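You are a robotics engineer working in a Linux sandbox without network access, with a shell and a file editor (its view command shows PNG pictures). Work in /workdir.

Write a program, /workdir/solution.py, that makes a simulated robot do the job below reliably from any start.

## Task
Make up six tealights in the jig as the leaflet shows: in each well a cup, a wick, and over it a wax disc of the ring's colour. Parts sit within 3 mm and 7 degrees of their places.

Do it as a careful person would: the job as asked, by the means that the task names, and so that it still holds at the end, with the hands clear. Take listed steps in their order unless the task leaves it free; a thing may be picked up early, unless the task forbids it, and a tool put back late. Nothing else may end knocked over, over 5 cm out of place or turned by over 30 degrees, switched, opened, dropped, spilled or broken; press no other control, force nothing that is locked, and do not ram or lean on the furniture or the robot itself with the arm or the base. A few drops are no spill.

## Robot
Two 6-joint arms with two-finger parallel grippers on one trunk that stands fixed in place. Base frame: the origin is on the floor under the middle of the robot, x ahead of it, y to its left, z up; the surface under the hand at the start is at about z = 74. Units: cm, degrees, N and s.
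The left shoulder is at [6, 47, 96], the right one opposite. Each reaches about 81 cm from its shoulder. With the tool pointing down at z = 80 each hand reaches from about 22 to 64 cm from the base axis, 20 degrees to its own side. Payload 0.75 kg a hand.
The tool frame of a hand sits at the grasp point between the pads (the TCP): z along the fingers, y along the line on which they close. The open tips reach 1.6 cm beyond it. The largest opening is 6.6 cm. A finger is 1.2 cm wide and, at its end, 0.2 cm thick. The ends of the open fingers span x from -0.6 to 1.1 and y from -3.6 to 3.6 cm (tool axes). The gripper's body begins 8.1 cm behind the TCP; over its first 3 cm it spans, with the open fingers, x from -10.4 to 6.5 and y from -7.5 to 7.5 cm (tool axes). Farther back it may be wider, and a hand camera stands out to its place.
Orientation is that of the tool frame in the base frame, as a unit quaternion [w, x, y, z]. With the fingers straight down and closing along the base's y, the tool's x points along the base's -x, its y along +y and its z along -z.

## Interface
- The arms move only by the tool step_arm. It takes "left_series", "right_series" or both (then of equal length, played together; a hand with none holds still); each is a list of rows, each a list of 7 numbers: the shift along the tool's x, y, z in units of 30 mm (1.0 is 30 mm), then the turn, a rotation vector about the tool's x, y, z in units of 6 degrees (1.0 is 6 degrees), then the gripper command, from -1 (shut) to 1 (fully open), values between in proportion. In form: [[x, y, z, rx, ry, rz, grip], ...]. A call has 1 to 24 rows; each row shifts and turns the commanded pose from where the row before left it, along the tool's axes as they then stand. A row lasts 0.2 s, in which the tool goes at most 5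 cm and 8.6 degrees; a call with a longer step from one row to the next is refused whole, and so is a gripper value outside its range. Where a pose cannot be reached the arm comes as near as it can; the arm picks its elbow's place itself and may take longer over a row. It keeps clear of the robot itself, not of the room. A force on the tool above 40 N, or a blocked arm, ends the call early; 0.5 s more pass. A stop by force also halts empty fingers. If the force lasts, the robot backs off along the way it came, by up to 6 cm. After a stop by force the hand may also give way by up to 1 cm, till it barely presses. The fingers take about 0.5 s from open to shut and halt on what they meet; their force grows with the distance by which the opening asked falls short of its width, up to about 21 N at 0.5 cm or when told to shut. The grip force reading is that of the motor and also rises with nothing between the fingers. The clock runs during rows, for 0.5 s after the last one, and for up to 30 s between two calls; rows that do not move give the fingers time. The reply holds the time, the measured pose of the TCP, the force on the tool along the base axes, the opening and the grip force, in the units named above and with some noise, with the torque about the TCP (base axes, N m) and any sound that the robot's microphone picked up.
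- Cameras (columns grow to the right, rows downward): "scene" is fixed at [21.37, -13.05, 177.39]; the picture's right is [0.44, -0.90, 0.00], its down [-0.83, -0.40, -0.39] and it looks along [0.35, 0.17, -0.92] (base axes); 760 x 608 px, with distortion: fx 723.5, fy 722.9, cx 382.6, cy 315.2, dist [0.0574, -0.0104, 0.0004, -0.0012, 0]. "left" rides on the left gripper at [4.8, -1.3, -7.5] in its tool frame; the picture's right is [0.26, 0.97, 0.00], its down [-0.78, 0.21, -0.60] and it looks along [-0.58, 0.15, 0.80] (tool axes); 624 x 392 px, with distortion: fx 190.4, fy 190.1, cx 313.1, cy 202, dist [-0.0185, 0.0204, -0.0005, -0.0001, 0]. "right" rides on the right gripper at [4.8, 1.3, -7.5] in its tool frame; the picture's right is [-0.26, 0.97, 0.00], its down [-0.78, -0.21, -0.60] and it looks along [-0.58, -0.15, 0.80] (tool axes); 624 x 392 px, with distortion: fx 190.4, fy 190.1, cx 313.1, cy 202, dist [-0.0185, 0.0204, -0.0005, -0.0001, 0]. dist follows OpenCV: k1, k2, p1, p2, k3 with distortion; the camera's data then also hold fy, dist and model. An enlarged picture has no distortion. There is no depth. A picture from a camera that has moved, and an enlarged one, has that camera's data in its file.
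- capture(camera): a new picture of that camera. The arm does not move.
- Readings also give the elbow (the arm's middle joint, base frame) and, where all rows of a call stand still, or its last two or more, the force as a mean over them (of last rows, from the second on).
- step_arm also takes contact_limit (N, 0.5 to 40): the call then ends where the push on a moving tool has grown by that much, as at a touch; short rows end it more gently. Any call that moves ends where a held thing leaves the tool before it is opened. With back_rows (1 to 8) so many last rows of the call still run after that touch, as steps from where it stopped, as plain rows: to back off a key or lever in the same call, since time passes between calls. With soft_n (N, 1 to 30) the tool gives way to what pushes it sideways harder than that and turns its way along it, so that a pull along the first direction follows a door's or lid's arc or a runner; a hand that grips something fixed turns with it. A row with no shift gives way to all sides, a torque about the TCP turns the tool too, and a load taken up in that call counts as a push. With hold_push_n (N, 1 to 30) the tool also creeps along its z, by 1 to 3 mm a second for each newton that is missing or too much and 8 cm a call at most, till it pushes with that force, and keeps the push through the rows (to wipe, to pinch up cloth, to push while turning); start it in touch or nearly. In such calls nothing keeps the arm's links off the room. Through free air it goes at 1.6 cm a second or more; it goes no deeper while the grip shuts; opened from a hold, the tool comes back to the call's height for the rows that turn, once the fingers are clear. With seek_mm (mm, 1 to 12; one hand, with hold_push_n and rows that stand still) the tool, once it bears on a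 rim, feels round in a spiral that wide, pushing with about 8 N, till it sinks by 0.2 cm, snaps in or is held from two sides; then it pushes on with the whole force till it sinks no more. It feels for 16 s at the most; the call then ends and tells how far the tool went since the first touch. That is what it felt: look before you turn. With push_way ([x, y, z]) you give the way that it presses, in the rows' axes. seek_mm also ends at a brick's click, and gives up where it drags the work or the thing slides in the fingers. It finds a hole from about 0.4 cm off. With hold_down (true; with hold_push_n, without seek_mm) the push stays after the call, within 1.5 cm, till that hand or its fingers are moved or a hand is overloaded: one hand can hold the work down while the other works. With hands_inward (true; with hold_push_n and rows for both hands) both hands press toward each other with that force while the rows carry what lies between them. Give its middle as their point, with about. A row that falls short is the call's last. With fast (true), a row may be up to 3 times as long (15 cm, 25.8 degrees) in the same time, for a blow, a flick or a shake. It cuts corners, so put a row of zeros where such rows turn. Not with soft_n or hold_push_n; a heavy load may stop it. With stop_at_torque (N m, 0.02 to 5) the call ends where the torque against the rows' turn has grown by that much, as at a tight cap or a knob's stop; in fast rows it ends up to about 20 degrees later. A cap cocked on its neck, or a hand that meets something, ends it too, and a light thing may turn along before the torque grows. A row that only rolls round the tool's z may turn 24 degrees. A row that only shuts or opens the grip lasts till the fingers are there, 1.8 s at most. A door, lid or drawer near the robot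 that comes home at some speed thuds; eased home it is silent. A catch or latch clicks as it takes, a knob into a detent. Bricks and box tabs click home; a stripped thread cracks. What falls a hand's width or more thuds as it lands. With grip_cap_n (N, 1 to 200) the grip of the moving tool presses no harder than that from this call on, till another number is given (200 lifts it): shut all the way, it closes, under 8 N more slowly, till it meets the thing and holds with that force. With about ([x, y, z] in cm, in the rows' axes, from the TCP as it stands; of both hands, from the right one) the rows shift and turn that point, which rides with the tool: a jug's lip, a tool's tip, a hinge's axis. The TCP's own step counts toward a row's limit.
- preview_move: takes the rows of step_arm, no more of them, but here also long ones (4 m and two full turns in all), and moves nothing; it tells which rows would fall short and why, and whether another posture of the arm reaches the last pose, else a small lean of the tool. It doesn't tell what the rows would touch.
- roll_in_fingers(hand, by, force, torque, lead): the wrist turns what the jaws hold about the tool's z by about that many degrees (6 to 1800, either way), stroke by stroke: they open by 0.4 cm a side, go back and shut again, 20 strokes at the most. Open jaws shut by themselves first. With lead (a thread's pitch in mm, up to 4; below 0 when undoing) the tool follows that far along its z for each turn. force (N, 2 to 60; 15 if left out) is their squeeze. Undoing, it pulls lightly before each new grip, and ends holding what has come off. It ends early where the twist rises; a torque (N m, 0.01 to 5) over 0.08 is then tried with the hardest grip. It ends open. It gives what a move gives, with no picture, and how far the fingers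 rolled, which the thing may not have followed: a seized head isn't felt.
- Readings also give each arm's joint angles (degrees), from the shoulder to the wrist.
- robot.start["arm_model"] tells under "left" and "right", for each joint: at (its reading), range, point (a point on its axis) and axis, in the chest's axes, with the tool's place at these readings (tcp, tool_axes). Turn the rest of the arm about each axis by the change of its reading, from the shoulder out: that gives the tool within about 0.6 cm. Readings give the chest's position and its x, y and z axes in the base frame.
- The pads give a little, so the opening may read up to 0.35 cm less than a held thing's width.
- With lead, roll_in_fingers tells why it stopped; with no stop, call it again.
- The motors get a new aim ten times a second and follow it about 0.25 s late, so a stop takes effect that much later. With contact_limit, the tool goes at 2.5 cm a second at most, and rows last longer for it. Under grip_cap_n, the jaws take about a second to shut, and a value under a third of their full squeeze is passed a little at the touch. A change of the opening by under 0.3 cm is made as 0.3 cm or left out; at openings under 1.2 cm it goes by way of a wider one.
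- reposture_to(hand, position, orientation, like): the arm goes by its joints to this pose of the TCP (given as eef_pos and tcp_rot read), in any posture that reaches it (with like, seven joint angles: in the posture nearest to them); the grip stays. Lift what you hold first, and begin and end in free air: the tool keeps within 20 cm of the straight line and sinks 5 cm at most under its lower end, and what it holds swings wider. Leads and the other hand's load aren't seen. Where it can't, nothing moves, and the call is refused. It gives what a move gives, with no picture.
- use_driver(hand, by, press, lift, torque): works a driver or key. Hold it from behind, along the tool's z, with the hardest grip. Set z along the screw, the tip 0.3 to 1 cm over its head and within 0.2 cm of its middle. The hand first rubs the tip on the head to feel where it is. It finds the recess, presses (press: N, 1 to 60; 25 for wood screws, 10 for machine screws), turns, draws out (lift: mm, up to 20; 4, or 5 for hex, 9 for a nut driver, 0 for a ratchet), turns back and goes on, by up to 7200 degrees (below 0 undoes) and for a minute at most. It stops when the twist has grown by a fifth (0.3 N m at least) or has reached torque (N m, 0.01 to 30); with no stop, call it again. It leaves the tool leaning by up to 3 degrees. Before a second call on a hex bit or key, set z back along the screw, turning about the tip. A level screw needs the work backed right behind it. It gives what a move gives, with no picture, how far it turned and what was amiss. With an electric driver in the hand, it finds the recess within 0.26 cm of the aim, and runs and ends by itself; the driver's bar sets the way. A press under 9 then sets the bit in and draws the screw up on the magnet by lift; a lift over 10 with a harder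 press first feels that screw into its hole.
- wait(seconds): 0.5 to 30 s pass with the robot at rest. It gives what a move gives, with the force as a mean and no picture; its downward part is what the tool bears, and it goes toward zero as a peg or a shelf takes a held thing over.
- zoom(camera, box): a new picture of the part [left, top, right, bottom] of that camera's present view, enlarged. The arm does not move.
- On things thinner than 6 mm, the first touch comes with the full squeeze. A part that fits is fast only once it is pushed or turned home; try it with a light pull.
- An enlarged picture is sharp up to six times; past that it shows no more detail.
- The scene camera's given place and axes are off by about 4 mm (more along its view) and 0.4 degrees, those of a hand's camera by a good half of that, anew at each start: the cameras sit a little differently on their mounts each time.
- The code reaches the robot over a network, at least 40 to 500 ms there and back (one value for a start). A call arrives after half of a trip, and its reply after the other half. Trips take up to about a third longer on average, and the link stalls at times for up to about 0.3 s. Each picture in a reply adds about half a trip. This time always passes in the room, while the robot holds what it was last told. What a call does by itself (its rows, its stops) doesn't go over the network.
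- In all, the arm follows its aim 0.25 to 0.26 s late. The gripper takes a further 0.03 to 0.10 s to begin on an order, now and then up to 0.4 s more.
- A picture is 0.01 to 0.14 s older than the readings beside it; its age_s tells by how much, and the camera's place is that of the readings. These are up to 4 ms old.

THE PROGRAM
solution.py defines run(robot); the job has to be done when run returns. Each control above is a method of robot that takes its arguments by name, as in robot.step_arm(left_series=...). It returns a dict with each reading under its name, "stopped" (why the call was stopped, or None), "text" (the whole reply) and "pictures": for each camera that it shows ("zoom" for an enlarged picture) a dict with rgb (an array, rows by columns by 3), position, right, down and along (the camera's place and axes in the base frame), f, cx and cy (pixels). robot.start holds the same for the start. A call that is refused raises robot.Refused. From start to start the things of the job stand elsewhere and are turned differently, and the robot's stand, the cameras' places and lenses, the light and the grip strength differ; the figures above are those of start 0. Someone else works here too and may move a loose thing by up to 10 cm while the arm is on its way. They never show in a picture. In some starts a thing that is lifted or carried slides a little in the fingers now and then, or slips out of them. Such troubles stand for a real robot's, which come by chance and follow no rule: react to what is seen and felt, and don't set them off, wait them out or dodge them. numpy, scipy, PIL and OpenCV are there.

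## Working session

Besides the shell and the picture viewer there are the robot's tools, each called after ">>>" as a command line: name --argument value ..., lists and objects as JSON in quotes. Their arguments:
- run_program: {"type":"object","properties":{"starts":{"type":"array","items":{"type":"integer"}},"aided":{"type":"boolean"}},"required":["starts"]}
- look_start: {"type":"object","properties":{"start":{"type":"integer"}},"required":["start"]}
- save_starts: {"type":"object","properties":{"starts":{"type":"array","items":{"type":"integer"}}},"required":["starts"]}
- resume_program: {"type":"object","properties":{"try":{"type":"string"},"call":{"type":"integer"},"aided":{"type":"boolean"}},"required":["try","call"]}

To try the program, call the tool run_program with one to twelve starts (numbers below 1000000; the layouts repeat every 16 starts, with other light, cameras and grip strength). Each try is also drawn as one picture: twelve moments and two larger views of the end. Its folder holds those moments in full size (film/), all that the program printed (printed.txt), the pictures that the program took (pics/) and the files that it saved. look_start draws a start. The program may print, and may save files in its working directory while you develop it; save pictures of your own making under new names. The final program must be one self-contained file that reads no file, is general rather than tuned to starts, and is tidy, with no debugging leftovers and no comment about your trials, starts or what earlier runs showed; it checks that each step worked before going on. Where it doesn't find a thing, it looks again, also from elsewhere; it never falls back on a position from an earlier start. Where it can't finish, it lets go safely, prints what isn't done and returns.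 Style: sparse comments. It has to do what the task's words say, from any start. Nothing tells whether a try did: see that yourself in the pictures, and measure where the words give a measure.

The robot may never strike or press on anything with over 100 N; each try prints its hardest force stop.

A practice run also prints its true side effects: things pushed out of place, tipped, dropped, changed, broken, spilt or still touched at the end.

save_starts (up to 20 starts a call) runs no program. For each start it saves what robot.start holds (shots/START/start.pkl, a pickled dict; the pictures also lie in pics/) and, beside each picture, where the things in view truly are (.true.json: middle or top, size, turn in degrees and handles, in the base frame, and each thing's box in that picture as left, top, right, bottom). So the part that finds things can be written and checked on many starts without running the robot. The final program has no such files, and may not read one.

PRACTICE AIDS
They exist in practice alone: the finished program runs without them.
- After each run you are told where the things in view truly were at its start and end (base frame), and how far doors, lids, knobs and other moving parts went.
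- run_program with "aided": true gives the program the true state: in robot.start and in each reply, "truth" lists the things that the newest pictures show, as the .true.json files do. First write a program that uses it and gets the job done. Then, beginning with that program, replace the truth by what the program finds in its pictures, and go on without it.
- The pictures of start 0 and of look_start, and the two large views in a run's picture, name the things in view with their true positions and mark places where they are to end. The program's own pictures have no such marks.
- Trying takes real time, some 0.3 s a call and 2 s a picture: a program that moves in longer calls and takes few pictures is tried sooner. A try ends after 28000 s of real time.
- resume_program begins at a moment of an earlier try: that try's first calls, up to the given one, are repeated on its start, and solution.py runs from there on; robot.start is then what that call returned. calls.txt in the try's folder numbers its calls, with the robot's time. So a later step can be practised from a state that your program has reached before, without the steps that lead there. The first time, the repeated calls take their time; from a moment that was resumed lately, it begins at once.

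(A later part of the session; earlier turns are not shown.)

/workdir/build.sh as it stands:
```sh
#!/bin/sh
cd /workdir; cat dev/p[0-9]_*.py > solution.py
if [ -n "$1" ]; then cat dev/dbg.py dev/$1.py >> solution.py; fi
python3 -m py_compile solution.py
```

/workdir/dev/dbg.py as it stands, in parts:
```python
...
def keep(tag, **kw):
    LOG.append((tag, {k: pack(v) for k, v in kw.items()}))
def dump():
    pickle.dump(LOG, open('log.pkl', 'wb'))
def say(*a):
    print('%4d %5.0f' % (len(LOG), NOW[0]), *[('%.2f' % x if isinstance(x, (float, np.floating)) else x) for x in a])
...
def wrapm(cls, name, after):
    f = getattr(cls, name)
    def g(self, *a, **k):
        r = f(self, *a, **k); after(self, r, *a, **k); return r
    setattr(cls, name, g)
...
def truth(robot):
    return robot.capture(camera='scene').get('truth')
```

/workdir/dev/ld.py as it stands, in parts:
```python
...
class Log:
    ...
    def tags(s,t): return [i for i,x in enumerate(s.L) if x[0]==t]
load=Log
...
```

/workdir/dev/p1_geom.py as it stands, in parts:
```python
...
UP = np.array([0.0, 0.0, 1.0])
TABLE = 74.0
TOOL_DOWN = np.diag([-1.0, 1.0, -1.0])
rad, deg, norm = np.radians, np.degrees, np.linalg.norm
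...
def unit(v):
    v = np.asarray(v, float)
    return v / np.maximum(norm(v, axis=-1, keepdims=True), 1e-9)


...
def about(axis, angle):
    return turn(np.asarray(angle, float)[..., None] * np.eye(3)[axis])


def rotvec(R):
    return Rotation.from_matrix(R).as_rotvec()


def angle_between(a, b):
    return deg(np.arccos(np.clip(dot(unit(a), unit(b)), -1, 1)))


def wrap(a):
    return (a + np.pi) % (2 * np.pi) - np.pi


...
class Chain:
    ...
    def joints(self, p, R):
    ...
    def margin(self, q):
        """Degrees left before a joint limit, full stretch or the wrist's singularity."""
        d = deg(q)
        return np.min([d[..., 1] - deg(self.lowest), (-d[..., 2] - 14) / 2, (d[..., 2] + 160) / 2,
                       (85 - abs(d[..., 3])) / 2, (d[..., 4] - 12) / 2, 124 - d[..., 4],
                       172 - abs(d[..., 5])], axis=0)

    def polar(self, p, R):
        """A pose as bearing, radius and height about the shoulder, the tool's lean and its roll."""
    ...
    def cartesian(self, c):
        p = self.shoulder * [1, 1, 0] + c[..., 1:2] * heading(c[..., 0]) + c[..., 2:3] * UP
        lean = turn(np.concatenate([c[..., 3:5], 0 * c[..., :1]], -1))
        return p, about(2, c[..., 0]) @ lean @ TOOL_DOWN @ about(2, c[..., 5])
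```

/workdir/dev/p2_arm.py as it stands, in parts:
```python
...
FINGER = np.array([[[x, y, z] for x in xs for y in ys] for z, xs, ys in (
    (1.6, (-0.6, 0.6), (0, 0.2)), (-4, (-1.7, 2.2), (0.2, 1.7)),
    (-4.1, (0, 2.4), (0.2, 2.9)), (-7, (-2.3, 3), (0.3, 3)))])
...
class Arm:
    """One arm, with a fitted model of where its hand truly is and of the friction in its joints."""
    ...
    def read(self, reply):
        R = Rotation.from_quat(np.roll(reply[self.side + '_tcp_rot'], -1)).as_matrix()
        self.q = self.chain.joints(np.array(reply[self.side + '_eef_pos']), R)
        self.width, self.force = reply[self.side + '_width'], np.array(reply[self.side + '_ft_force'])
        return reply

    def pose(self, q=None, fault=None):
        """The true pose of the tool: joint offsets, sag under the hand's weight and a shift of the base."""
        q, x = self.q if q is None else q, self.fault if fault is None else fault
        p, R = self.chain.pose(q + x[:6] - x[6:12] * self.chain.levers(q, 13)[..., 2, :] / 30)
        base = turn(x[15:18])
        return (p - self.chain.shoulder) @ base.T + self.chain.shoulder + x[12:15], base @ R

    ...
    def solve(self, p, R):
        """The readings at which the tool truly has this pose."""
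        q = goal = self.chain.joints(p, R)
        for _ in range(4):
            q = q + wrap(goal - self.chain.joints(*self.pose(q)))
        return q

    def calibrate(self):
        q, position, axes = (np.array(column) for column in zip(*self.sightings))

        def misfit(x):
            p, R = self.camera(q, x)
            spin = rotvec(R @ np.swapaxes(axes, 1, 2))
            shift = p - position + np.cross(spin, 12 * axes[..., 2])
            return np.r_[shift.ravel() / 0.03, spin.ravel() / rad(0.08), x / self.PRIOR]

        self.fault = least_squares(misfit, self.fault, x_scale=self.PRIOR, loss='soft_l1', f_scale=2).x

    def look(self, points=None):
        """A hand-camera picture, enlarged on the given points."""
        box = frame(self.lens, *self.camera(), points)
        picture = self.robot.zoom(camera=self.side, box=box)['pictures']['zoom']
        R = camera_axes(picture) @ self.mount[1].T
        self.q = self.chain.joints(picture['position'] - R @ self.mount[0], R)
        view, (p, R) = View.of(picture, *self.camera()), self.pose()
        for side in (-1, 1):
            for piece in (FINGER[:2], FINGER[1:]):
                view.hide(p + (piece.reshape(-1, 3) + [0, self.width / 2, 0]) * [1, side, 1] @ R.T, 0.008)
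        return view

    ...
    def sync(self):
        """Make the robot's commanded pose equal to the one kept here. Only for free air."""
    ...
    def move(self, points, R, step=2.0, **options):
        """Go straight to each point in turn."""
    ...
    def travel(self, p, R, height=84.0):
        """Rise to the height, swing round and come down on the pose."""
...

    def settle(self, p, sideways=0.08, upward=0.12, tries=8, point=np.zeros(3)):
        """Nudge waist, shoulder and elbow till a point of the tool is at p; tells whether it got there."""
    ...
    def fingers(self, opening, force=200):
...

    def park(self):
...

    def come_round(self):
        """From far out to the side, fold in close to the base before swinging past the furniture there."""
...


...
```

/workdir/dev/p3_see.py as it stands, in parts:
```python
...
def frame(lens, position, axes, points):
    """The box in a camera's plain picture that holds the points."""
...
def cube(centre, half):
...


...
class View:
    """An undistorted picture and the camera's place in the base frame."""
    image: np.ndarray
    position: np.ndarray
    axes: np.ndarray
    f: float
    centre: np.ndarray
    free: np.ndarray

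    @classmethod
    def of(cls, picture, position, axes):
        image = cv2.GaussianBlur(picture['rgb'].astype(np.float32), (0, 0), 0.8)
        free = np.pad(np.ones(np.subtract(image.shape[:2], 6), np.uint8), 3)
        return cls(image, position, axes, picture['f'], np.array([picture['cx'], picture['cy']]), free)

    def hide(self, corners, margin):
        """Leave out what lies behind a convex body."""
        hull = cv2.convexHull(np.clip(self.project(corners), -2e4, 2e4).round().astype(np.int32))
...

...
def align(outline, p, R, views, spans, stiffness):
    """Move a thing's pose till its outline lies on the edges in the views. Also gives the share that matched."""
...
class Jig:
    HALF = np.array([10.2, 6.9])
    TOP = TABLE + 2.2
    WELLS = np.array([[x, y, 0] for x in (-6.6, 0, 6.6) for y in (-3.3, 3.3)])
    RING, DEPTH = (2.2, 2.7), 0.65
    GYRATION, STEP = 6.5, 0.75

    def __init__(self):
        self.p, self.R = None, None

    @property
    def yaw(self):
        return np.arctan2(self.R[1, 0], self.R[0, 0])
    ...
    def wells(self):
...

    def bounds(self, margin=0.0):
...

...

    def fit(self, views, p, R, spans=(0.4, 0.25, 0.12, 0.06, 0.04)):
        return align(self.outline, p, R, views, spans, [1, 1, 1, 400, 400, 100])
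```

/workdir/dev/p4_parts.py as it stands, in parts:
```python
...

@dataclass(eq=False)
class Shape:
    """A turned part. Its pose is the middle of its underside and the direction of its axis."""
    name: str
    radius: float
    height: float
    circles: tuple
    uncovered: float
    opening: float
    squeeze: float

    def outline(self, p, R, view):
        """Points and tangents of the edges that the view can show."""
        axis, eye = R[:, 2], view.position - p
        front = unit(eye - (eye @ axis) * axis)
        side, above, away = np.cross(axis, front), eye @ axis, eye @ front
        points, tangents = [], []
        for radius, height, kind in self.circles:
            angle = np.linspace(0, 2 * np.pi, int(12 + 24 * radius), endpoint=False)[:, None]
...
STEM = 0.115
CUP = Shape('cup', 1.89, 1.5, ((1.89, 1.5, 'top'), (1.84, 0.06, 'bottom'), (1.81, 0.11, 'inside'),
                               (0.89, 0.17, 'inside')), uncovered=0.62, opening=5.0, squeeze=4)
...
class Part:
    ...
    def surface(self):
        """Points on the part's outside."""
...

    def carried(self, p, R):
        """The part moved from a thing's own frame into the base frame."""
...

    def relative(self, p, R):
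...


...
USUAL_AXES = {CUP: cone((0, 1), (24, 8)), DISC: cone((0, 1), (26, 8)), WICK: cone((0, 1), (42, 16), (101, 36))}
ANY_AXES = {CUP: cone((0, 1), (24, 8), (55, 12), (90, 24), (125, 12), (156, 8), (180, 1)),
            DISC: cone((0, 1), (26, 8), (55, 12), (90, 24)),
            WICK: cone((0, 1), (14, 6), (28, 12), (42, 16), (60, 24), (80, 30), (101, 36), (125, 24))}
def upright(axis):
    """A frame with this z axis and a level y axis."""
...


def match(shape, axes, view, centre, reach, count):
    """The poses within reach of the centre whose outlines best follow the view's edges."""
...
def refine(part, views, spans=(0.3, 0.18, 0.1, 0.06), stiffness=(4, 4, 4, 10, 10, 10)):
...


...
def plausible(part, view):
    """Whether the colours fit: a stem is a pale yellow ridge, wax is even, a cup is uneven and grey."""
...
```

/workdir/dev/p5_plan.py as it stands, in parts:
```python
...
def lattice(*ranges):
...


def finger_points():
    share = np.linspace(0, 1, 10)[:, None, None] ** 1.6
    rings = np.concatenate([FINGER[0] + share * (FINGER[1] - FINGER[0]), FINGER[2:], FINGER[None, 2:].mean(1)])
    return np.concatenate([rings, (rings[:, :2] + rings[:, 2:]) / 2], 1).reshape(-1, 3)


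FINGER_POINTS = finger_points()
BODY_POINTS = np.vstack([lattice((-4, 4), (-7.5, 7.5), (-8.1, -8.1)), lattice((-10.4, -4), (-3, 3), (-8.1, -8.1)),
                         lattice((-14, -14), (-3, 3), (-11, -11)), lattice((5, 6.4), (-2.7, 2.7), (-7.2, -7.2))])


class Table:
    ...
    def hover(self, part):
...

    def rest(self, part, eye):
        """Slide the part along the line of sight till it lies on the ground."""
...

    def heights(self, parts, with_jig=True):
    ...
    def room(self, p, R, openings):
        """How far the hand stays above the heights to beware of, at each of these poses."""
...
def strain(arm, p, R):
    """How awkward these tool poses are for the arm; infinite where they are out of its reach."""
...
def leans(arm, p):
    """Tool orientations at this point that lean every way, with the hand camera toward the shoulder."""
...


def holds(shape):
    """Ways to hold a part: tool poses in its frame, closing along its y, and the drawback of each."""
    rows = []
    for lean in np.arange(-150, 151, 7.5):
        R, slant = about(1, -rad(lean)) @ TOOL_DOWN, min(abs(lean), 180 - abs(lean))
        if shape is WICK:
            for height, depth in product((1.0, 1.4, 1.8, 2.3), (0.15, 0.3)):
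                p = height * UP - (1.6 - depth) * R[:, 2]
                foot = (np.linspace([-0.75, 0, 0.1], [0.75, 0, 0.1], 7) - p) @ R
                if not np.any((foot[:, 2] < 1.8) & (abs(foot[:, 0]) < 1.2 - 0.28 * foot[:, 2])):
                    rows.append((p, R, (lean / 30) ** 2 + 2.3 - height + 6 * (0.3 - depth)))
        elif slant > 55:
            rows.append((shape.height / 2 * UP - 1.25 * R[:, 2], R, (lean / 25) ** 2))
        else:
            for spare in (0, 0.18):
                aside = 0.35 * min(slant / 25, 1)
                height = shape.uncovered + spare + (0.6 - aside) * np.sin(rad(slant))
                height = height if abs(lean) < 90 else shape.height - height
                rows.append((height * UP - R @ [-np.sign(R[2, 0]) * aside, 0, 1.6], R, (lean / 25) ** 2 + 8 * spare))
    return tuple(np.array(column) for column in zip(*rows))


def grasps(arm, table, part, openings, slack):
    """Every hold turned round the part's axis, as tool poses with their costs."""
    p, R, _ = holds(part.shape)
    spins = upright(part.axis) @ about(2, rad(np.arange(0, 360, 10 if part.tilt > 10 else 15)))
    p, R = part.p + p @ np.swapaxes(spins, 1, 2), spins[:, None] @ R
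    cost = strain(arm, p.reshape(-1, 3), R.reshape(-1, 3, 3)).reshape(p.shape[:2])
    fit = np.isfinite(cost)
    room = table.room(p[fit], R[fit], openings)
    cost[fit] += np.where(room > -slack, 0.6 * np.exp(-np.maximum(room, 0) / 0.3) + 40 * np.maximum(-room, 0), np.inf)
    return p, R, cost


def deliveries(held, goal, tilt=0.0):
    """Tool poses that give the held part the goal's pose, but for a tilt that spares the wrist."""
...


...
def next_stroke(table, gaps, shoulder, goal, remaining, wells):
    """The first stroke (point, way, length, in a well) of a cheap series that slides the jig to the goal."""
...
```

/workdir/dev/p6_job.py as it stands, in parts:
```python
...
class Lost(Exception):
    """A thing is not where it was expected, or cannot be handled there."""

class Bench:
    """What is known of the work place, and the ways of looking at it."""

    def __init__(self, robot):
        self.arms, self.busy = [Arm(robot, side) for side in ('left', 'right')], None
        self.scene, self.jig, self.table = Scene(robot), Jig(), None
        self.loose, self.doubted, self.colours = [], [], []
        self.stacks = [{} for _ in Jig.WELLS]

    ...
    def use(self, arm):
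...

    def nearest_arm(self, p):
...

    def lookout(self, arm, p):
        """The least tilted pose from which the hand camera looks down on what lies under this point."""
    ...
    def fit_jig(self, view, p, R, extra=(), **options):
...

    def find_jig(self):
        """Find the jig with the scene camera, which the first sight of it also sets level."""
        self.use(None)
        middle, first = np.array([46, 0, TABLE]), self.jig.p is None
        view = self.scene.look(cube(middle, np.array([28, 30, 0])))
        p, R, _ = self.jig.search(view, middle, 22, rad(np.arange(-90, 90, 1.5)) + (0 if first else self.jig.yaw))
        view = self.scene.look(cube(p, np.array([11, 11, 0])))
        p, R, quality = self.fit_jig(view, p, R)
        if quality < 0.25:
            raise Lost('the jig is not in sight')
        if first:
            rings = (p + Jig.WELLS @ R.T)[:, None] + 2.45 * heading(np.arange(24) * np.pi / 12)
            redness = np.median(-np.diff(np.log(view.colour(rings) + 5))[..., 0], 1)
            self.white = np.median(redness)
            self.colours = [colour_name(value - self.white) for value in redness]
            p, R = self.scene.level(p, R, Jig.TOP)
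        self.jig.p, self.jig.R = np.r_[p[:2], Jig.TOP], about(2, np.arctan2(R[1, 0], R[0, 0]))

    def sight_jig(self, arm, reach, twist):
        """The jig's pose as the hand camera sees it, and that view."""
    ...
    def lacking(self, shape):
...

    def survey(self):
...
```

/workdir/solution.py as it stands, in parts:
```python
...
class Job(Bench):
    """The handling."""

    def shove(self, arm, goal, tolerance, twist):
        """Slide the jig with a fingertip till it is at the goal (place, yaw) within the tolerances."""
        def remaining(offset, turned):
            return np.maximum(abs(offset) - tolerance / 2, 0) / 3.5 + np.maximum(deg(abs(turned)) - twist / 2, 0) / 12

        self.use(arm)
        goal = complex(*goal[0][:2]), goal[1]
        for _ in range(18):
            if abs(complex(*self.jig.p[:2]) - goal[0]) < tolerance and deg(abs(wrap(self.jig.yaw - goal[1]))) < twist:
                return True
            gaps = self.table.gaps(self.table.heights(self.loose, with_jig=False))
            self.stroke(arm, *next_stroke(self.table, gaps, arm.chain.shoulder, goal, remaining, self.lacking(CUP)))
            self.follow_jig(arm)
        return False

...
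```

```bash
cd /workdir && python3 - <<'E'
s=open('dev/p5_plan.py').read()
a=s.index("def finger_points():"); b=s.index("BODY_POINTS")
s=s[:a]+'''def finger_points():
    share = np.linspace(0, 1, 10)[:, None, None] ** 1.6
    rings = np.concatenate([TIP + share * (FINGER[1] - TIP), FINGER[2:], FINGER[None, 2:].mean(1)])
    between = [rings[:, :2] + share * (rings[:, 2:] - rings[:, :2]) for share in (0, 0.33, 0.67, 1)]
    return np.reshape(between, (-1, 3))


TIP = np.array([[x, y, 1.6] for x in (-0.6, 1.1) for y in (0, 0.3)])
FINGER_POINTS = finger_points()
'''+s[b:]
s=s.replace("lattice((-14, -14), (-3, 3), (-11, -11))","lattice((-14, -14), (-3, 3), (-13, -13))")
a=s.index("def holds("); b=s.index("def grasps(")
s=s[:a]+'''def holds(shape):
    """Ways to hold a part: tool poses in its frame, closing along its y, and the drawback of each."""
    rows = []
    for lean in np.arange(-150, 151, 7.5):
        R, slant = about(1, -rad(lean)) @ TOOL_DOWN, min(abs(lean), 180 - abs(lean))
        if shape is WICK:
            for height, (aside, depth) in product((1.1, 1.4, 1.8, 2.3), ((0.1, 0.3), (0.4, 0.13), (-0.35, 0.13))):
                p = height * UP - R @ [aside, 0, 1.6 - depth]
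                foot = (np.linspace([-0.75, 0, 0.1], [0.75, 0, 0.1], 7) - p) @ R
                if not np.any((foot[:, 2] < 1.75) & (abs(foot[:, 0] - 0.25) < 1.35 - 0.22 * foot[:, 2])):
                    rows.append((p, R, (lean / 35) ** 2 + 2.3 - height + 6 * (0.3 - depth)))
        elif slant > 55:
            rows.append((shape.height / 2 * UP - 1.25 * R[:, 2], R, (lean / 25) ** 2))
        else:
            corner = TIP[-1 if R[2, 0] * R[2, 2] > 0 else 0, 0]
            touch = np.sign(corner) * 0.4 * min(slant / 25, 1)
            for level in (0.2, 0.35, 0.5, 0.65, 0.8):
                overlap = shape.height - level - abs(corner - touch) * np.sin(rad(slant))
                if overlap > 0.3:
                    height = shape.height - overlap if abs(lean) < 90 else overlap
                    rows.append((height * UP - R @ [touch, 0, 1.6], R,
                                 (lean / 25) ** 2 + 10 * max(0.62 - overlap, 0) + 3 * abs(level - shape.uncovered)))
    return tuple(np.array(column) for column in zip(*rows))


'''+s[b:]
s=s.replace('''def grasps(arm, table, part, openings, slack):
    """Every hold turned round the part's axis, as tool poses with their costs."""
    p, R, _ = holds(part.shape)''','''def grasps(arm, table, part, slack):
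    """Every hold turned round the part's axis, as tool poses with their costs."""
    p, R, _ = holds(part.shape)''').replace("room = table.room(p[fit], R[fit], openings)","room = table.room(p[fit], R[fit], part.shape.openings)")
open('dev/p5_plan.py','w').write(s)

s=open('dev/p4_parts.py').read()
s=s.replace("""    uncovered: float
    opening: float
    squeeze: float
""","""    openings: tuple  # of the fingers: ready and holding
    squeeze: float
    uncovered: float  # how much of it the fingertips should leave free
    seat: float  # its height over the floor of a well
    drop: float  # the most that it may fall into its seat
""")
a=s.index("CUP = Shape("); b=s.index("@dataclass(eq=False)\nclass Part")
s=s[:a]+"""CUP = Shape('cup', 1.89, 1.5, ((1.89, 1.5, 'top'), (1.84, 0.06, 'bottom'), (1.81, 0.11, 'inside'), (0.89, 0.17, 'inside')),
            openings=(5.0, 3.7), squeeze=4, uncovered=0.6, seat=0, drop=0.35)
WICK = Shape('wick', 0.75, 3.4, ((0.75, 0.05, 'plate'),),
             openings=(1.4, 0.2), squeeze=8, uncovered=0, seat=0.1, drop=0.25)
DISC = Shape('disc', 1.7, 1.2, ((1.7, 1.14, 'top'), (1.7, 0.08, 'bottom'), (0.22, 1.2, 'on top')),
             openings=(4.6, 3.3), squeeze=8, uncovered=0.5, seat=0.2, drop=1.1)


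"""+s[b:]
open('dev/p4_parts.py','w').write(s)
s=open('dev/p3_see.py').read().replace("(2.2, 2.7), 0.65","(2.2, 2.7), 0.6")
open('dev/p3_see.py','w').write(s)
s=open('dev/p2_arm.py').read()
s=s.replace('''    def calibrate(self):''','''    def within_reach(self, p, R):
        """The point, drawn toward the shoulder as far as it takes to reach it."""
        points = p + np.arange(20)[:, None] * unit((self.chain.shoulder - p) * [1, 1, 0])
        return points[np.argmax(self.chain.margin(self.solve(points, np.tile(R, (20, 1, 1)))) > -2)]

    def calibrate(self):''')
open('dev/p2_arm.py','w').write(s)
E
cat >> dev/p6_job.py <<'E'

    def identify(self, part, views, reach=2.5):
        """The part's pose as the views show it, near where it was."""
        shape, stiffness = part.shape, (4, 4, 4 if len(views) > 1 else 400, 10, 10, 10)
        for axes in (USUAL_AXES, ANY_AXES):
            guesses = [part] + [self.table.rest(guess, view.position) for view in views
                                for guess in match(shape, axes[shape], view, part.middle, reach, 3)]
            fits = [refine(guess, views, (0.4, 0.25, 0.15, 0.1, 0.06), stiffness) for guess in guesses]
            fits = [fit for fit in fits if fit.score > 0.5 and any(plausible(fit, view) for view in views)]
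            if fits:
                best = max(fits, key=lambda fit: fit.score - 0.2 * max(abs(self.table.hover(fit)) - 0.3, 0))
                return replace(best, colour=part.colour)
        self.doubted.append(part.middle)
        raise Lost(f'no {shape.name} there')

    def seat(self, shape, well):
        """The part as it is to sit in the well: a wick or disc goes by the cup."""
        centre = self.stacks[well][CUP].p if CUP in self.stacks[well] else Jig.WELLS[well]
        return Part(shape, np.r_[centre[:2], shape.seat - Jig.DEPTH], np.eye(3)).carried(self.jig.p, self.jig.R)

    def beware(self, well=None, shift=0.0):
        """Set the obstacles for the hand, but for the wick of that well."""
        placed = [part.carried(self.jig.p, self.jig.R) for k, stack in enumerate(self.stacks)
                  for part in stack.values() if k != well or part.shape is CUP]
        self.table.beware(self.table.heights(self.loose + placed) + shift)
E
cat > dev/p7_do.py <<'E'


class Job(Bench):
    """The handling."""
    HOVER = TABLE + 7.2

    def shove(self, arm, goal, tolerance, twist):
        """Slide the jig with a fingertip till it is at the goal (place, yaw) within the tolerances."""
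        def remaining(offset, turned):
            return np.maximum(abs(offset) - tolerance / 2, 0) / 3.5 + np.maximum(deg(abs(turned)) - twist / 2, 0) / 12

        self.use(arm)
        goal = complex(*goal[0][:2]), goal[1]
        for _ in range(18):
            if abs(complex(*self.jig.p[:2]) - goal[0]) < tolerance and deg(abs(wrap(self.jig.yaw - goal[1]))) < twist:
                return True
            gaps = self.table.gaps(self.table.heights(self.loose, with_jig=False))
            point, way, length, hooked = next_stroke(self.table, gaps, arm.chain.shoulder, goal, remaining, self.lacking(CUP))
            self.stroke(arm, point, way, length, hooked)
            self.jig.p = self.jig.p + 0.7 * length * way
            self.follow_jig(arm)
        return False

    def stroke(self, arm, point, way, length, hooked):
        """One push or pull. A pull makes the soft arm rise, so it bears down as the load comes on."""
        R = leans(arm, point)
        tips = np.vstack([TIP, TIP * [1, -1, 1]]) @ np.swapaxes(R, 1, 2)
        offset = -tips.mean(1) * [1, 1, 0] - (tips[..., 2].min(1) + (0.55 if hooked else 0.9))[:, None] * UP
        lead = ((tips + offset[:, None]) @ way).max(1)[:, None] * way
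        start, end = point + offset - (2 * way if hooked else lead + 0.6 * way), point + offset - lead + length * way
        self.table.beware(self.table.heights(self.loose + self.placed, with_jig=False))
        cost = sum(strain(arm, p, R) + 40 * np.maximum(-self.table.room(p, R, [0]), 0) for p in (start, end + 1.5 * way))
        k = np.argmin(cost + (np.maximum((0 if hooked else 0.3) - R[..., 2] @ way, 0) / 0.2) ** 2)
        start, end, R, arm.opening = start[k], end[k], R[k], 0.0
        arm.travel(start + 4 * UP, R, 82)
        arm.move(start, R, 1.2, learn=False)
        against = max(way @ unit((arm.chain.shoulder - point) * [1, 1, 0]), 0)
        press = (2.5 * against + 0.3 * hooked) * UP
        try:
            aim = end + (0.8 + 2 * against) * way - press
            arm.move([start + way, start + (1 + 2 * against) * way - press, aim], R, 0.6, learn=False)
            short = (end - arm.pose()[0]) @ way
            if short > 0.4:
                arm.move(aim + min(short, 1.5) * way, R, 0.6, learn=False)
        except Stopped:
            pass
        back = arm.pose()[0] - 0.5 * way
        arm.move([back, back + 4.5 * UP], R, learn=False)

    def follow_jig(self, arm):
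        arm.opening, back = 6.6, unit((arm.chain.shoulder - self.jig.p) * [1, 1, 0])
        arm.travel(*self.lookout(arm, self.jig.p + 10 * UP + 3 * back), 82)
        sight = self.sight_jig(arm, 5, 35)
        if sight:
            self.jig.place(*sight[:2])
        else:
            self.find_jig()
            self.use(arm)

    def over(self, p):
        return np.r_[p[:2], max(p[2] + 2.5, self.HOVER)]

    def look_aside(self, arm, p, R, side, centre):
        """A view of what is at the centre from beside the pose."""
        arm.travel(arm.within_reach(p + side * unit(R[:, 1] * [1, 1, 0]), R), R, self.height_for(arm, p))
        return arm.look(cube(centre, 4))

    def height_for(self, arm, p):
        return self.HOVER + (3 if norm(arm.pose()[0] - p) > 8 else 0)

    def choose_grasp(self, arm, part, well, like):
        """The best tool pose on the part, by preference one that can also seat it."""
        shape, seat = part.shape, self.seat(part.shape, well)
        self.beware(well)
        onward = grasps(arm, self.table, replace(seat, p=seat.p + (shape.drop - 0.05) * UP), 0)[2].min(0)
        self.beware(shift=np.clip(self.table.hover(part), -0.3, 0.3))
        for slack in (0.1, 0.4):
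            p, R, cost = grasps(arm, self.table, part, slack)
            cost += holds(shape)[2] + np.minimum(onward, 7) + unlike(R, like)
            if np.isfinite(cost.min()):
                best = np.unravel_index(cost.argmin(), cost.shape)
                return p[best], R[best]
        self.doubted.append(part.middle)
        raise Lost(f'no room to grip the {shape.name}')

    def pick(self, arm, part, well):
        """Take the part up; gives its pose in the tool frame."""
        self.use(arm)
        arm.opening, (p, R), like = 5.0, self.lookout(arm, self.over(part.middle) + 2 * UP), None
        views = [self.look_aside(arm, p, R, 4.5 * arm.outward, part.middle)]
        for attempt in range(4):
            part = self.identify(part, views)
            p, R = self.choose_grasp(arm, part, well, like)
            if attempt == 3 or attempt and unlike(R, like) < 0.3 and norm(arm.pose()[0] - self.over(p)) < 1.5:
                break
            arm.travel(self.over(p), R, self.HOVER)
            views, like = [views[0], arm.look(cube(part.middle, 3.2))], R
        arm.fingers(part.shape.openings[0])
        way = unit(UP - R[2, 1] * R[:, 1])
        arm.move([p + 1.8 * way, p + 0.4 * way], R, 1.2)
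        arm.settle(p, 0.1, 0.06, 5)
        held = part.relative(*arm.pose())
        arm.fingers(0, part.shape.squeeze)
        arm.move([p + way, self.over(p)], R, 1.2)
        return self.inspect(arm, centred(held), arm.look(cube(held.carried(*arm.pose()).middle, 3)))

    def inspect(self, arm, held, view):
        """Where the view shows the part in the fingers."""
        part = held.carried(*arm.pose())
        fit = refine(part, [view], stiffness=(100, 100, 100, 100, 100, 100))
        if fit.score < 0.5 or abs(arm.width - held.shape.openings[1]) > 0.6:
            raise Lost(f'the {held.shape.name} is not in the fingers')
        return fit.relative(*arm.pose())

    def choose_delivery(self, arm, held, goal, drop, like=None, tilt=0):
        """Tool poses that bring the held part to the goal, or as near over it as the hand has room, and their costs."""
        p, R = deliveries(held, goal, tilt)
        if tilt:
            p = p + (goal.p[2] - held.carried(p[0], R[0]).surface()[:, 2].min()) * UP
        lift = np.maximum(-self.table.room(p, R, held.shape.openings), 0)
        return p + lift[:, None] * UP, R, np.where(lift < drop, strain(arm, p, R) + 4 * lift + unlike(R, like), np.inf)

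    def release(self, arm, held, R):
        """Let go, and look where the part has come to rest."""
        part, p = held.carried(*arm.pose()), arm.pose()[0]
        arm.fingers(held.shape.openings[0])
        arm.move([p + UP, self.over(p)], R, 1.2)
        arm.fingers(5.5)
        views = [arm.look(cube(part.middle, 3.5)), self.look_aside(arm, self.over(p), R, 4.5 * arm.outward, part.middle)]
        return self.identify(self.table.rest(part, part.middle + UP), views)

    def set_aside(self, arm, held):
        """Stand the part on a free spot within easy reach, or else lay it there so that the next grip can."""
        gaps, points = self.table.gaps(self.table.heights(self.loose)), self.table.points
        reach = norm(points[..., :2] - arm.chain.shoulder[:2], axis=-1)
        merit = np.minimum(gaps, 9) - 0.5 * abs(reach - 44) - 0.1 * norm(points - self.jig.p, axis=-1)
        spot = Part(held.shape, np.r_[points.reshape(-1, 3)[merit.argmax(), :2], TABLE + 0.1], np.eye(3))
        self.beware()
        for tilt in (0, 8, 16, 24, 32, 45, 60, 75, 90, 100):
            p, R, cost = self.choose_delivery(arm, held, spot, 0.15, tilt=tilt)
            if tilt > 40 and held.shape is WICK:
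                for k in np.flatnonzero(np.isfinite(cost))[::2]:
                    lying = Part(WICK, spot.p + 0.65 * UP, upright(unit(R[k] @ held.axis * [1, 1, 0]) * 0.98 - 0.19 * UP))
                    cost[k] += min((grasps(arm, self.table, lying, 0.1)[2] + holds(WICK)[2]).min(), 50) - 100
            if np.isfinite(cost.min()):
                break
        else:
            raise Lost(f'no way to set the {held.shape.name} down')
        p, R = p[cost.argmin()], R[cost.argmin()]
        arm.travel(self.over(p), R)
        arm.move(p + 0.4 * UP, R, 1.2)
        arm.settle(p, 0.3, 0.08, 4)
        return self.release(arm, held, R)

    def check_jig(self, arm, held, well):
        """Look at the held part and at the jig beneath it."""
        part = held.carried(*arm.pose())
        view = arm.look(np.vstack([cube(self.jig.wells[well], np.array([6, 6, 0])), cube(part.middle, 2)]))
        p, R, quality = self.fit_jig(view, self.jig.p, self.jig.R, [part], stiffness=(1, 1, 1, 1e7, 1e7, 3e4))
        if quality < 0.3:
            raise Moved
        self.jig.place(p, R)

    def insert(self, arm, held, well):
        """Seat the held part in the well, if this grip allows it; gives the part as it then lies."""
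        shape, R = held.shape, None
        for stage in range(2):
            self.beware(well)
            seat = self.seat(shape, well)
            p, R, cost = self.choose_delivery(arm, held, seat, shape.drop + 0.1 * stage, R)
            if np.isinf(cost.min()):
                return self.set_aside(arm, held)
            p, R = p[cost.argmin()], R[cost.argmin()]
            if stage:
                break
            above = p + (self.HOVER + 0.2 - held.carried(p, R).p[2] - 1.4 * (shape is not DISC)) * UP
            if shape is DISC:
                views = [self.look_aside(arm, above, R, side, seat.p + 1.5 * UP) for side in (4, -4)]
            arm.travel(above, R, self.height_for(arm, above))
            before = self.jig.p, self.jig.R
            self.check_jig(arm, held, well)
            held = self.inspect(arm, held, arm.look(cube(held.carried(*arm.pose()).middle, 3)))
        end = held.carried(p, R).p
        if shape is CUP:
            stations = [(seat.p + (Jig.DEPTH + 0.25) * UP, 0.06, 0.15), (end + 0.03 * UP, 0.12, 0.1)]
        elif shape is WICK:
            stations = [(seat.p + 1.8 * UP, 0.3, 0.5), (np.r_[end[:2], max(end[2], seat.p[2] + 0.2)], 0.04, 0.08)]
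        else:
            for view in views:
                view.hide(held.carried(*view.tool).surface(), 0.01)
            wick = self.identify(self.stacks[well][WICK].carried(self.jig.p, self.jig.R), views, 1.5)
            tip = wick.p + WICK.height * wick.axis
            stations = [(tip + 0.2 * UP, 0.04, 0.1), (tip - 0.6 * UP, 0.3, 0.5),
                        (seat.p + (CUP.height - shape.seat + 0.2) * UP, 0.06, 0.12), (end, 0.12, 0.08)]
        for point, sideways, upward in stations:
            arm.move(point - R @ held.p, R, 0.8)
            arm.settle(point, sideways, upward, point=held.p)
        return self.release(arm, held, R)

    def seated(self, part, well):
        offset = part.middle - self.seat(part.shape, well).middle
        return part.tilt < 5 and norm(offset[:2]) < 0.22 and abs(offset[2]) < 0.25

    def transfer(self, shape):
        """Take the nearest part of this kind one step nearer to its well."""
        tasks = [(part, self.nearest_arm(part.p), well) for part in self.loose for well in self.lacking(shape)
                 if part.shape is shape and part.colour in ('', self.colours[well])]
        if not tasks:
            raise Lost(f'no {shape.name} in sight')
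        part, arm, well = min(tasks, key=lambda task: norm(task[0].p - task[1].chain.shoulder)
                              + 0.1 * norm(self.jig.wells[task[2]] - task[1].chain.shoulder))
        self.loose.remove(part)
        part = self.insert(arm, self.pick(arm, part, well), well)
        if self.seated(part, well):
            self.stacks[well][shape] = part.relative(self.jig.p, self.jig.R)
        else:
            self.loose.append(part)
E
cat >> dev/p5_plan.py <<'E'


def unlike(R, like):
    """A cost for turning away from an orientation chosen before."""
    return 0 if like is None else 3 * np.sqrt(np.maximum(3 - (R * like).sum((-1, -2)), 0)) / 2


def centred(held):
    """The pose that a part takes between the closed fingers."""
    middle, R = held.middle * [1, 0, 1], upright(unit(held.axis * [1, 0, 1]))
    return replace(held, p=middle - R[:, 2] * held.shape.height / 2, R=R)
E
python3 - <<'E'
s=open('/workdir/dev/p3_see.py').read()
s=s.replace('''    def fit(self, views, p, R, spans=(0.4, 0.25, 0.12, 0.06, 0.04)):
        return align(self.outline, p, R, views, spans, [1, 1, 1, 400, 400, 100])''','''    def fit(self, views, p, R, spans=(0.4, 0.25, 0.12, 0.06, 0.04), stiffness=(1, 1, 1, 400, 400, 100)):
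        return align(self.outline, p, R, views, spans, stiffness)

    def place(self, p, R):
        self.p, self.R = p, about(2, np.arctan2(R[1, 0], R[0, 0]))''')
s=s.replace("    free: np.ndarray\n","    free: np.ndarray\n    tool: tuple = None\n")
open('/workdir/dev/p3_see.py','w').write(s)
s=open('/workdir/dev/p2_arm.py').read()
s=s.replace("        for side in (-1, 1):\n            for piece","        view.tool = p, R\n        for side in (-1, 1):\n            for piece")
open('/workdir/dev/p2_arm.py','w').write(s)
s=open('/workdir/dev/p6_job.py').read()
s=s.replace("        self.jig.p, self.jig.R = np.r_[p[:2], Jig.TOP], about(2, np.arctan2(R[1, 0], R[0, 0]))","        self.jig.place(np.r_[p[:2], Jig.TOP], R)")
s=s.replace('class Bench:','class Moved(Exception):\n    """The jig is not where it was."""\n\n\nclass Bench:')
open('/workdir/dev/p6_job.py','w').write(s)
E
cat >> dev/dbg.py <<'E'
def trace():
    def ident(s, r, part, views, *a): say('  ident', r, 'hover %.2f' % s.table.hover(r)); keep('ident', part=r, prior=part, n=len(views))
    wrapm(Bench, 'identify', ident)
    def insp(s, r, arm, held, view):
        say('  held', r.p, 'beta %.0f' % angle_between(r.axis, -UP), 'd', r.p - held.p, '%.1f deg' % angle_between(r.axis, held.axis), 's%.2f' % r.score, 'w', arm.width)
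        keep('held', part=r.carried(*arm.pose()), prior=held.carried(*arm.pose()))
    wrapm(Job, 'inspect', insp)
    def cg(s, r, arm, part, *a):
        h = part.relative(*r); say('  grasp', arm.side, 'tilt %.0f beta %.0f' % (angle_between(r[1][:, 2], -UP), angle_between(h.axis, -UP)), h.p, 'q', deg(arm.solve(*r)).round(), 'room', s.table.room(r[0][None], r[1][None], part.shape.openings))
    wrapm(Job, 'choose_grasp', cg)
    def st(s, r, p, *a, point=np.zeros(3), **k):
        t, R = s.pose(); say('    settle', r, 10 * (t + R @ point - p), a)
    wrapm(Arm, 'settle', st)
    def sd(s, r, part, well): say('seated' if r else 'NOT SEATED', well, part, 'off', part.middle - s.seat(part.shape, well).middle)
    wrapm(Job, 'seated', sd)
    def stroked(s, r, arm, point, way, length, hooked):
        say('stroke', point, way[:2], length, hooked, 'from', s.jig.p, deg(s.jig.yaw))
    wrapm(Job, 'stroke', stroked)
    f = Bench.fit_jig
    def fj(s, view, p, R, extra=(), **k):
        r = f(s, view, p, R, extra, **k)
        if len(extra): say('  jig d', r[0] - p, '%.2f deg q%.2f' % (deg(rotvec(r[1] @ R.T)[2]), r[2]))
        return r
    Bench.fit_jig = fj
E
cat > dev/e13.py <<'E'
def run(robot):
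  try:
    job=Job(robot); trace()
    for a in job.arms: a.sync(); a.come_round(); a.park()
    job.survey()
    arm=job.nearest_arm(job.jig.p); home=job.jig.p,job.jig.yaw
    job.calibrate(arm,4)
    say(job.shove(arm,(np.array([33,0]),home[1]),2,20),job.jig.p,deg(job.jig.yaw))
    job.find_jig()
    for a in job.arms[::-1]: job.calibrate(a,10)
    for shape in (CUP,WICK,DISC):
        for k in range(2):
            if shape is DISC:
                for p in job.loose:
                    if p.shape is DISC: p.colour=''
                job.lacking=lambda s: [w for w,st in enumerate(job.stacks) if WICK in st and DISC not in st]
            if shape is WICK: job.lacking=lambda s: [w for w,st in enumerate(job.stacks) if CUP in st and WICK not in st]
            try: job.transfer(shape)
            except (Lost,Stopped,Moved) as e:
                say('EXC',repr(e)); a=job.busy; a.fingers(5); p,R=a.pose(); a.move(job.over(p),R); a.sync()
    job.use(None)
    keep('end',v=job.scene.look(job.jig.bounds(1)),T=truth(robot))
  finally: dump()
E
./build.sh e13
```

```text
(no output)
```

>>> run_program --starts '[4]'

```text
start 4: the program crashed; ended at 114 s after 67 calls; force stops 0; side effects: none; picture: runs/019_start4/film.png
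truly, at the start (base frame, cm): tealight jig middle [46.2, -2.8, 75.1], turned -2.0 degrees; tealight cup middle [48.0, 40.9, 75.4], turned 144.0 degrees; wick middle [68.6, 37.9, 75.7], turned 162.0 degrees; cream wax disc middle [54.7, -23.2, 75.5], turned -88.0 degrees; tealight cup middle [47.3, 29.0, 75.6], turned 90.0 degrees; wick middle [62.8, 16.6, 75.7], turned 167.0 degrees; red wax disc middle [46.2, -17.4, 75.5], turned -167.0 degrees; tealight cup middle [47.3, 22.0, 75.6], turned 90.0 degrees; wick middle [59.3, 34.1, 76.6], turned 164.0 degrees; green wax disc middle [58.7, -30.1, 75.5], turned 114.0 degrees; tealight cup middle [64.2, 34.3, 75.6], turned 73.0 degrees; wick middle [62.5, -25.5, 76.6], turned -175.0 degrees; red wax disc middle [67.3, -32.3, 75.5], turned -131.0 degrees; tealight cup middle [60.0, 28.1, 75.6], turned -16.0 degrees; wick middle [48.8, -29.6, 76.6], turned -155.0 degrees; green wax disc middle [52.6, -14.8, 75.5], turned 112.0 degrees
truly, at the end (base frame, cm): tealight jig middle [34.9, -0.6, 75.1], turned 7.0 degrees; tealight cup middle [48.0, 40.9, 75.4], turned 144.0 degrees; wick middle [68.6, 37.9, 75.7], turned 162.0 degrees; cream wax disc middle [54.7, -23.2, 75.5], turned -88.0 degrees; tealight cup middle [47.3, 29.0, 75.6], turned 90.0 degrees; wick middle [62.8, 16.6, 75.7], turned 167.0 degrees; red wax disc middle [46.2, -17.4, 75.5], turned -167.0 degrees; tealight cup middle [47.3, 22.0, 75.6], turned 90.0 degrees; wick middle [59.3, 34.1, 76.6], turned 164.0 degrees; green wax disc middle [58.7, -30.1, 75.5], turned 114.0 degrees; tealight cup middle [64.2, 34.3, 75.6], turned 73.0 degrees; wick middle [62.5, -25.5, 76.6], turned -175.0 degrees; red wax disc middle [67.3, -32.3, 75.5], turned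 -131.0 degrees; tealight cup middle [60.0, 28.1, 75.6], turned -16.0 degrees; wick middle [48.8, -29.6, 76.6], turned -155.0 degrees; green wax disc middle [52.6, -14.8, 75.5], turned 112.0 degrees
  25    66 stroke [37.33  0.72 76.2 ] [-1.    0.03] 6.00 True from [45.83 -2.84 76.2 ] -1.80
  26    83 stroke [31.74  0.7  76.2 ] [-0.95  0.3 ] 6.00 True from [40.5  -2.63 76.2 ] 4.87
  27    85 True [34.56 -0.59 76.22] 7.11
Traceback (most recent call last):
  File "solution.py", line 1419, in run
    for a in job.arms[::-1]: job.calibrate(a,10)
                             ~~~~~~~~~~~~~^^^^^^
  File "solution.py", line 1065, in calibrate
    arm.travel(*arm.chain.cartesian(np.array([bearing + rad(aside), radius - back, z, *rad([lean, -tilt, roll])])))
    ~~~~~~~~~~^^^^^^^^^^^^^^^^^^^^^^^^^^^^^^^^^^^^^^^^^^^^^^^^^^^^^^^^^^^^^^^^^^^^^^^^^^^^^^^^^^^^^^^^^^^^^^^^^^^^^
  File "solution.py", line 286, in travel
    self.sweep([np.r_[c[:2], height, c[3:]] for c in (start, end) if c[2] < height - 0.3] + [end])
    ~~~~~~~~~~^^^^^^^^^^^^^^^^^^^^^^^^^^^^^^^^^^^^^^^^^^^^^^^^^^^^^^^^^^^^^^^^^^^^^^^^^^^^^^^^^^^^
  File "solution.py", line 281, in sweep
    self.follow(path)
    ~~~~~~~~~~~^^^^^^
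  File "solution.py", line 256, in follow
    self.send(commands + commands[-1:], **options)
    ~~~~~~~~~^^^^^^^^^^^^^^^^^^^^^^^^^^^^^^^^^^^^^
  File "solution.py", line 240, in send
    reply = self.read(self.robot.step_arm(**{self.side + '_series': batch.tolist()}, **options))
                      ~~~~~~~~~~~~~~~~~~~^^^^^^^^^^^^^^^^^^^^^^^^^^^^^^^^^^^^^^^^^^^^^^^^^^^^^^
Refused: row 2 steps farther than a row can; nothing moved
```

```bash
cd /workdir && cat runs/019_start4/printed.txt
```

```text
  25    66 stroke [37.33  0.72 76.2 ] [-1.    0.03] 6.00 True from [45.83 -2.84 76.2 ] -1.80
  26    83 stroke [31.74  0.7  76.2 ] [-0.95  0.3 ] 6.00 True from [40.5  -2.63 76.2 ] 4.87
  27    85 True [34.56 -0.59 76.22] 7.11
Traceback (most recent call last):
  File "solution.py", line 1419, in run
    for a in job.arms[::-1]: job.calibrate(a,10)
                             ~~~~~~~~~~~~~^^^^^^
  File "solution.py", line 1065, in calibrate
    arm.travel(*arm.chain.cartesian(np.array([bearing + rad(aside), radius - back, z, *rad([lean, -tilt, roll])])))
    ~~~~~~~~~~^^^^^^^^^^^^^^^^^^^^^^^^^^^^^^^^^^^^^^^^^^^^^^^^^^^^^^^^^^^^^^^^^^^^^^^^^^^^^^^^^^^^^^^^^^^^^^^^^^^^^
  File "solution.py", line 286, in travel
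    self.sweep([np.r_[c[:2], height, c[3:]] for c in (start, end) if c[2] < height - 0.3] + [end])
    ~~~~~~~~~~^^^^^^^^^^^^^^^^^^^^^^^^^^^^^^^^^^^^^^^^^^^^^^^^^^^^^^^^^^^^^^^^^^^^^^^^^^^^^^^^^^^^
  File "solution.py", line 281, in sweep
    self.follow(path)
    ~~~~~~~~~~~^^^^^^
  File "solution.py", line 256, in follow
    self.send(commands + commands[-1:], **options)
    ~~~~~~~~~^^^^^^^^^^^^^^^^^^^^^^^^^^^^^^^^^^^^^
  File "solution.py", line 240, in send
    reply = self.read(self.robot.step_arm(**{self.side + '_series': batch.tolist()}, **options))
                      ~~~~~~~~~~~~~~~~~~~^^^^^^^^^^^^^^^^^^^^^^^^^^^^^^^^^^^^^^^^^^^^^^^^^^^^^^
Refused: row 2 steps farther than a row can; nothing moved
```

```bash
cd /workdir && cat > /tmp/c.py <<'E'
exec(open('/workdir/dev/ld.py').read())
st=pickle.load(open('shots/4/start.pkl','rb'))
class Rb: start=st
a=Arm(Rb,'right'); print(a.chain.hand,a.chain.upper,a.chain.fore,deg(a.chain.lowest),st['arm_model']['right']['range'])
b,r=a.chain.polar(np.array([34.6,-.6,76]),TOOL_DOWN)[:2]
for aside, back, z, lean, tilt, roll in ((0, 2, 88, 0, 0, 0), (0, 6, 86, 0, 20, 0),(4, 4, 85, 20, 10, 10),(0, 8, 84, 0, 40, 0),(0, -5, 84, 0, 10, 0)):
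    q=a.chain.joints(*a.chain.cartesian(np.array([b + rad(aside), r - back, z, *rad([lean, -tilt, roll])]))); print(deg(q),a.chain.margin(q))
L=load('019_start4'); print(len(L.tags('look')))
E
python3 /tmp/c.py
```

```text
19.971544757479325 30.588394858181104 30.001689952401012 8.77157114945649 [[-175.0, 175.0], [-104.0, 70.0], [0.0, 0.0], [2.0, 178.0], [-175.0, 175.0], [-105.0, 126.0], [-175.0, 175.0]]
[ 58.35  39.83 -54.55   0.    75.28   0.  ] 20.276148578505733
[ 58.35  56.66 -90.69  -0.    35.97   0.  ] 11.987153390473502
[ 54.14  45.83 -74.66  25.64  56.57 -11.64] 22.282531434909238
[  58.35   60.83 -112.13 -180.      1.29 -180.  ] -47.49999999999996
[ 58.35  28.59 -42.03   0.    66.56  -0.  ] 14.01522701392286
13
```

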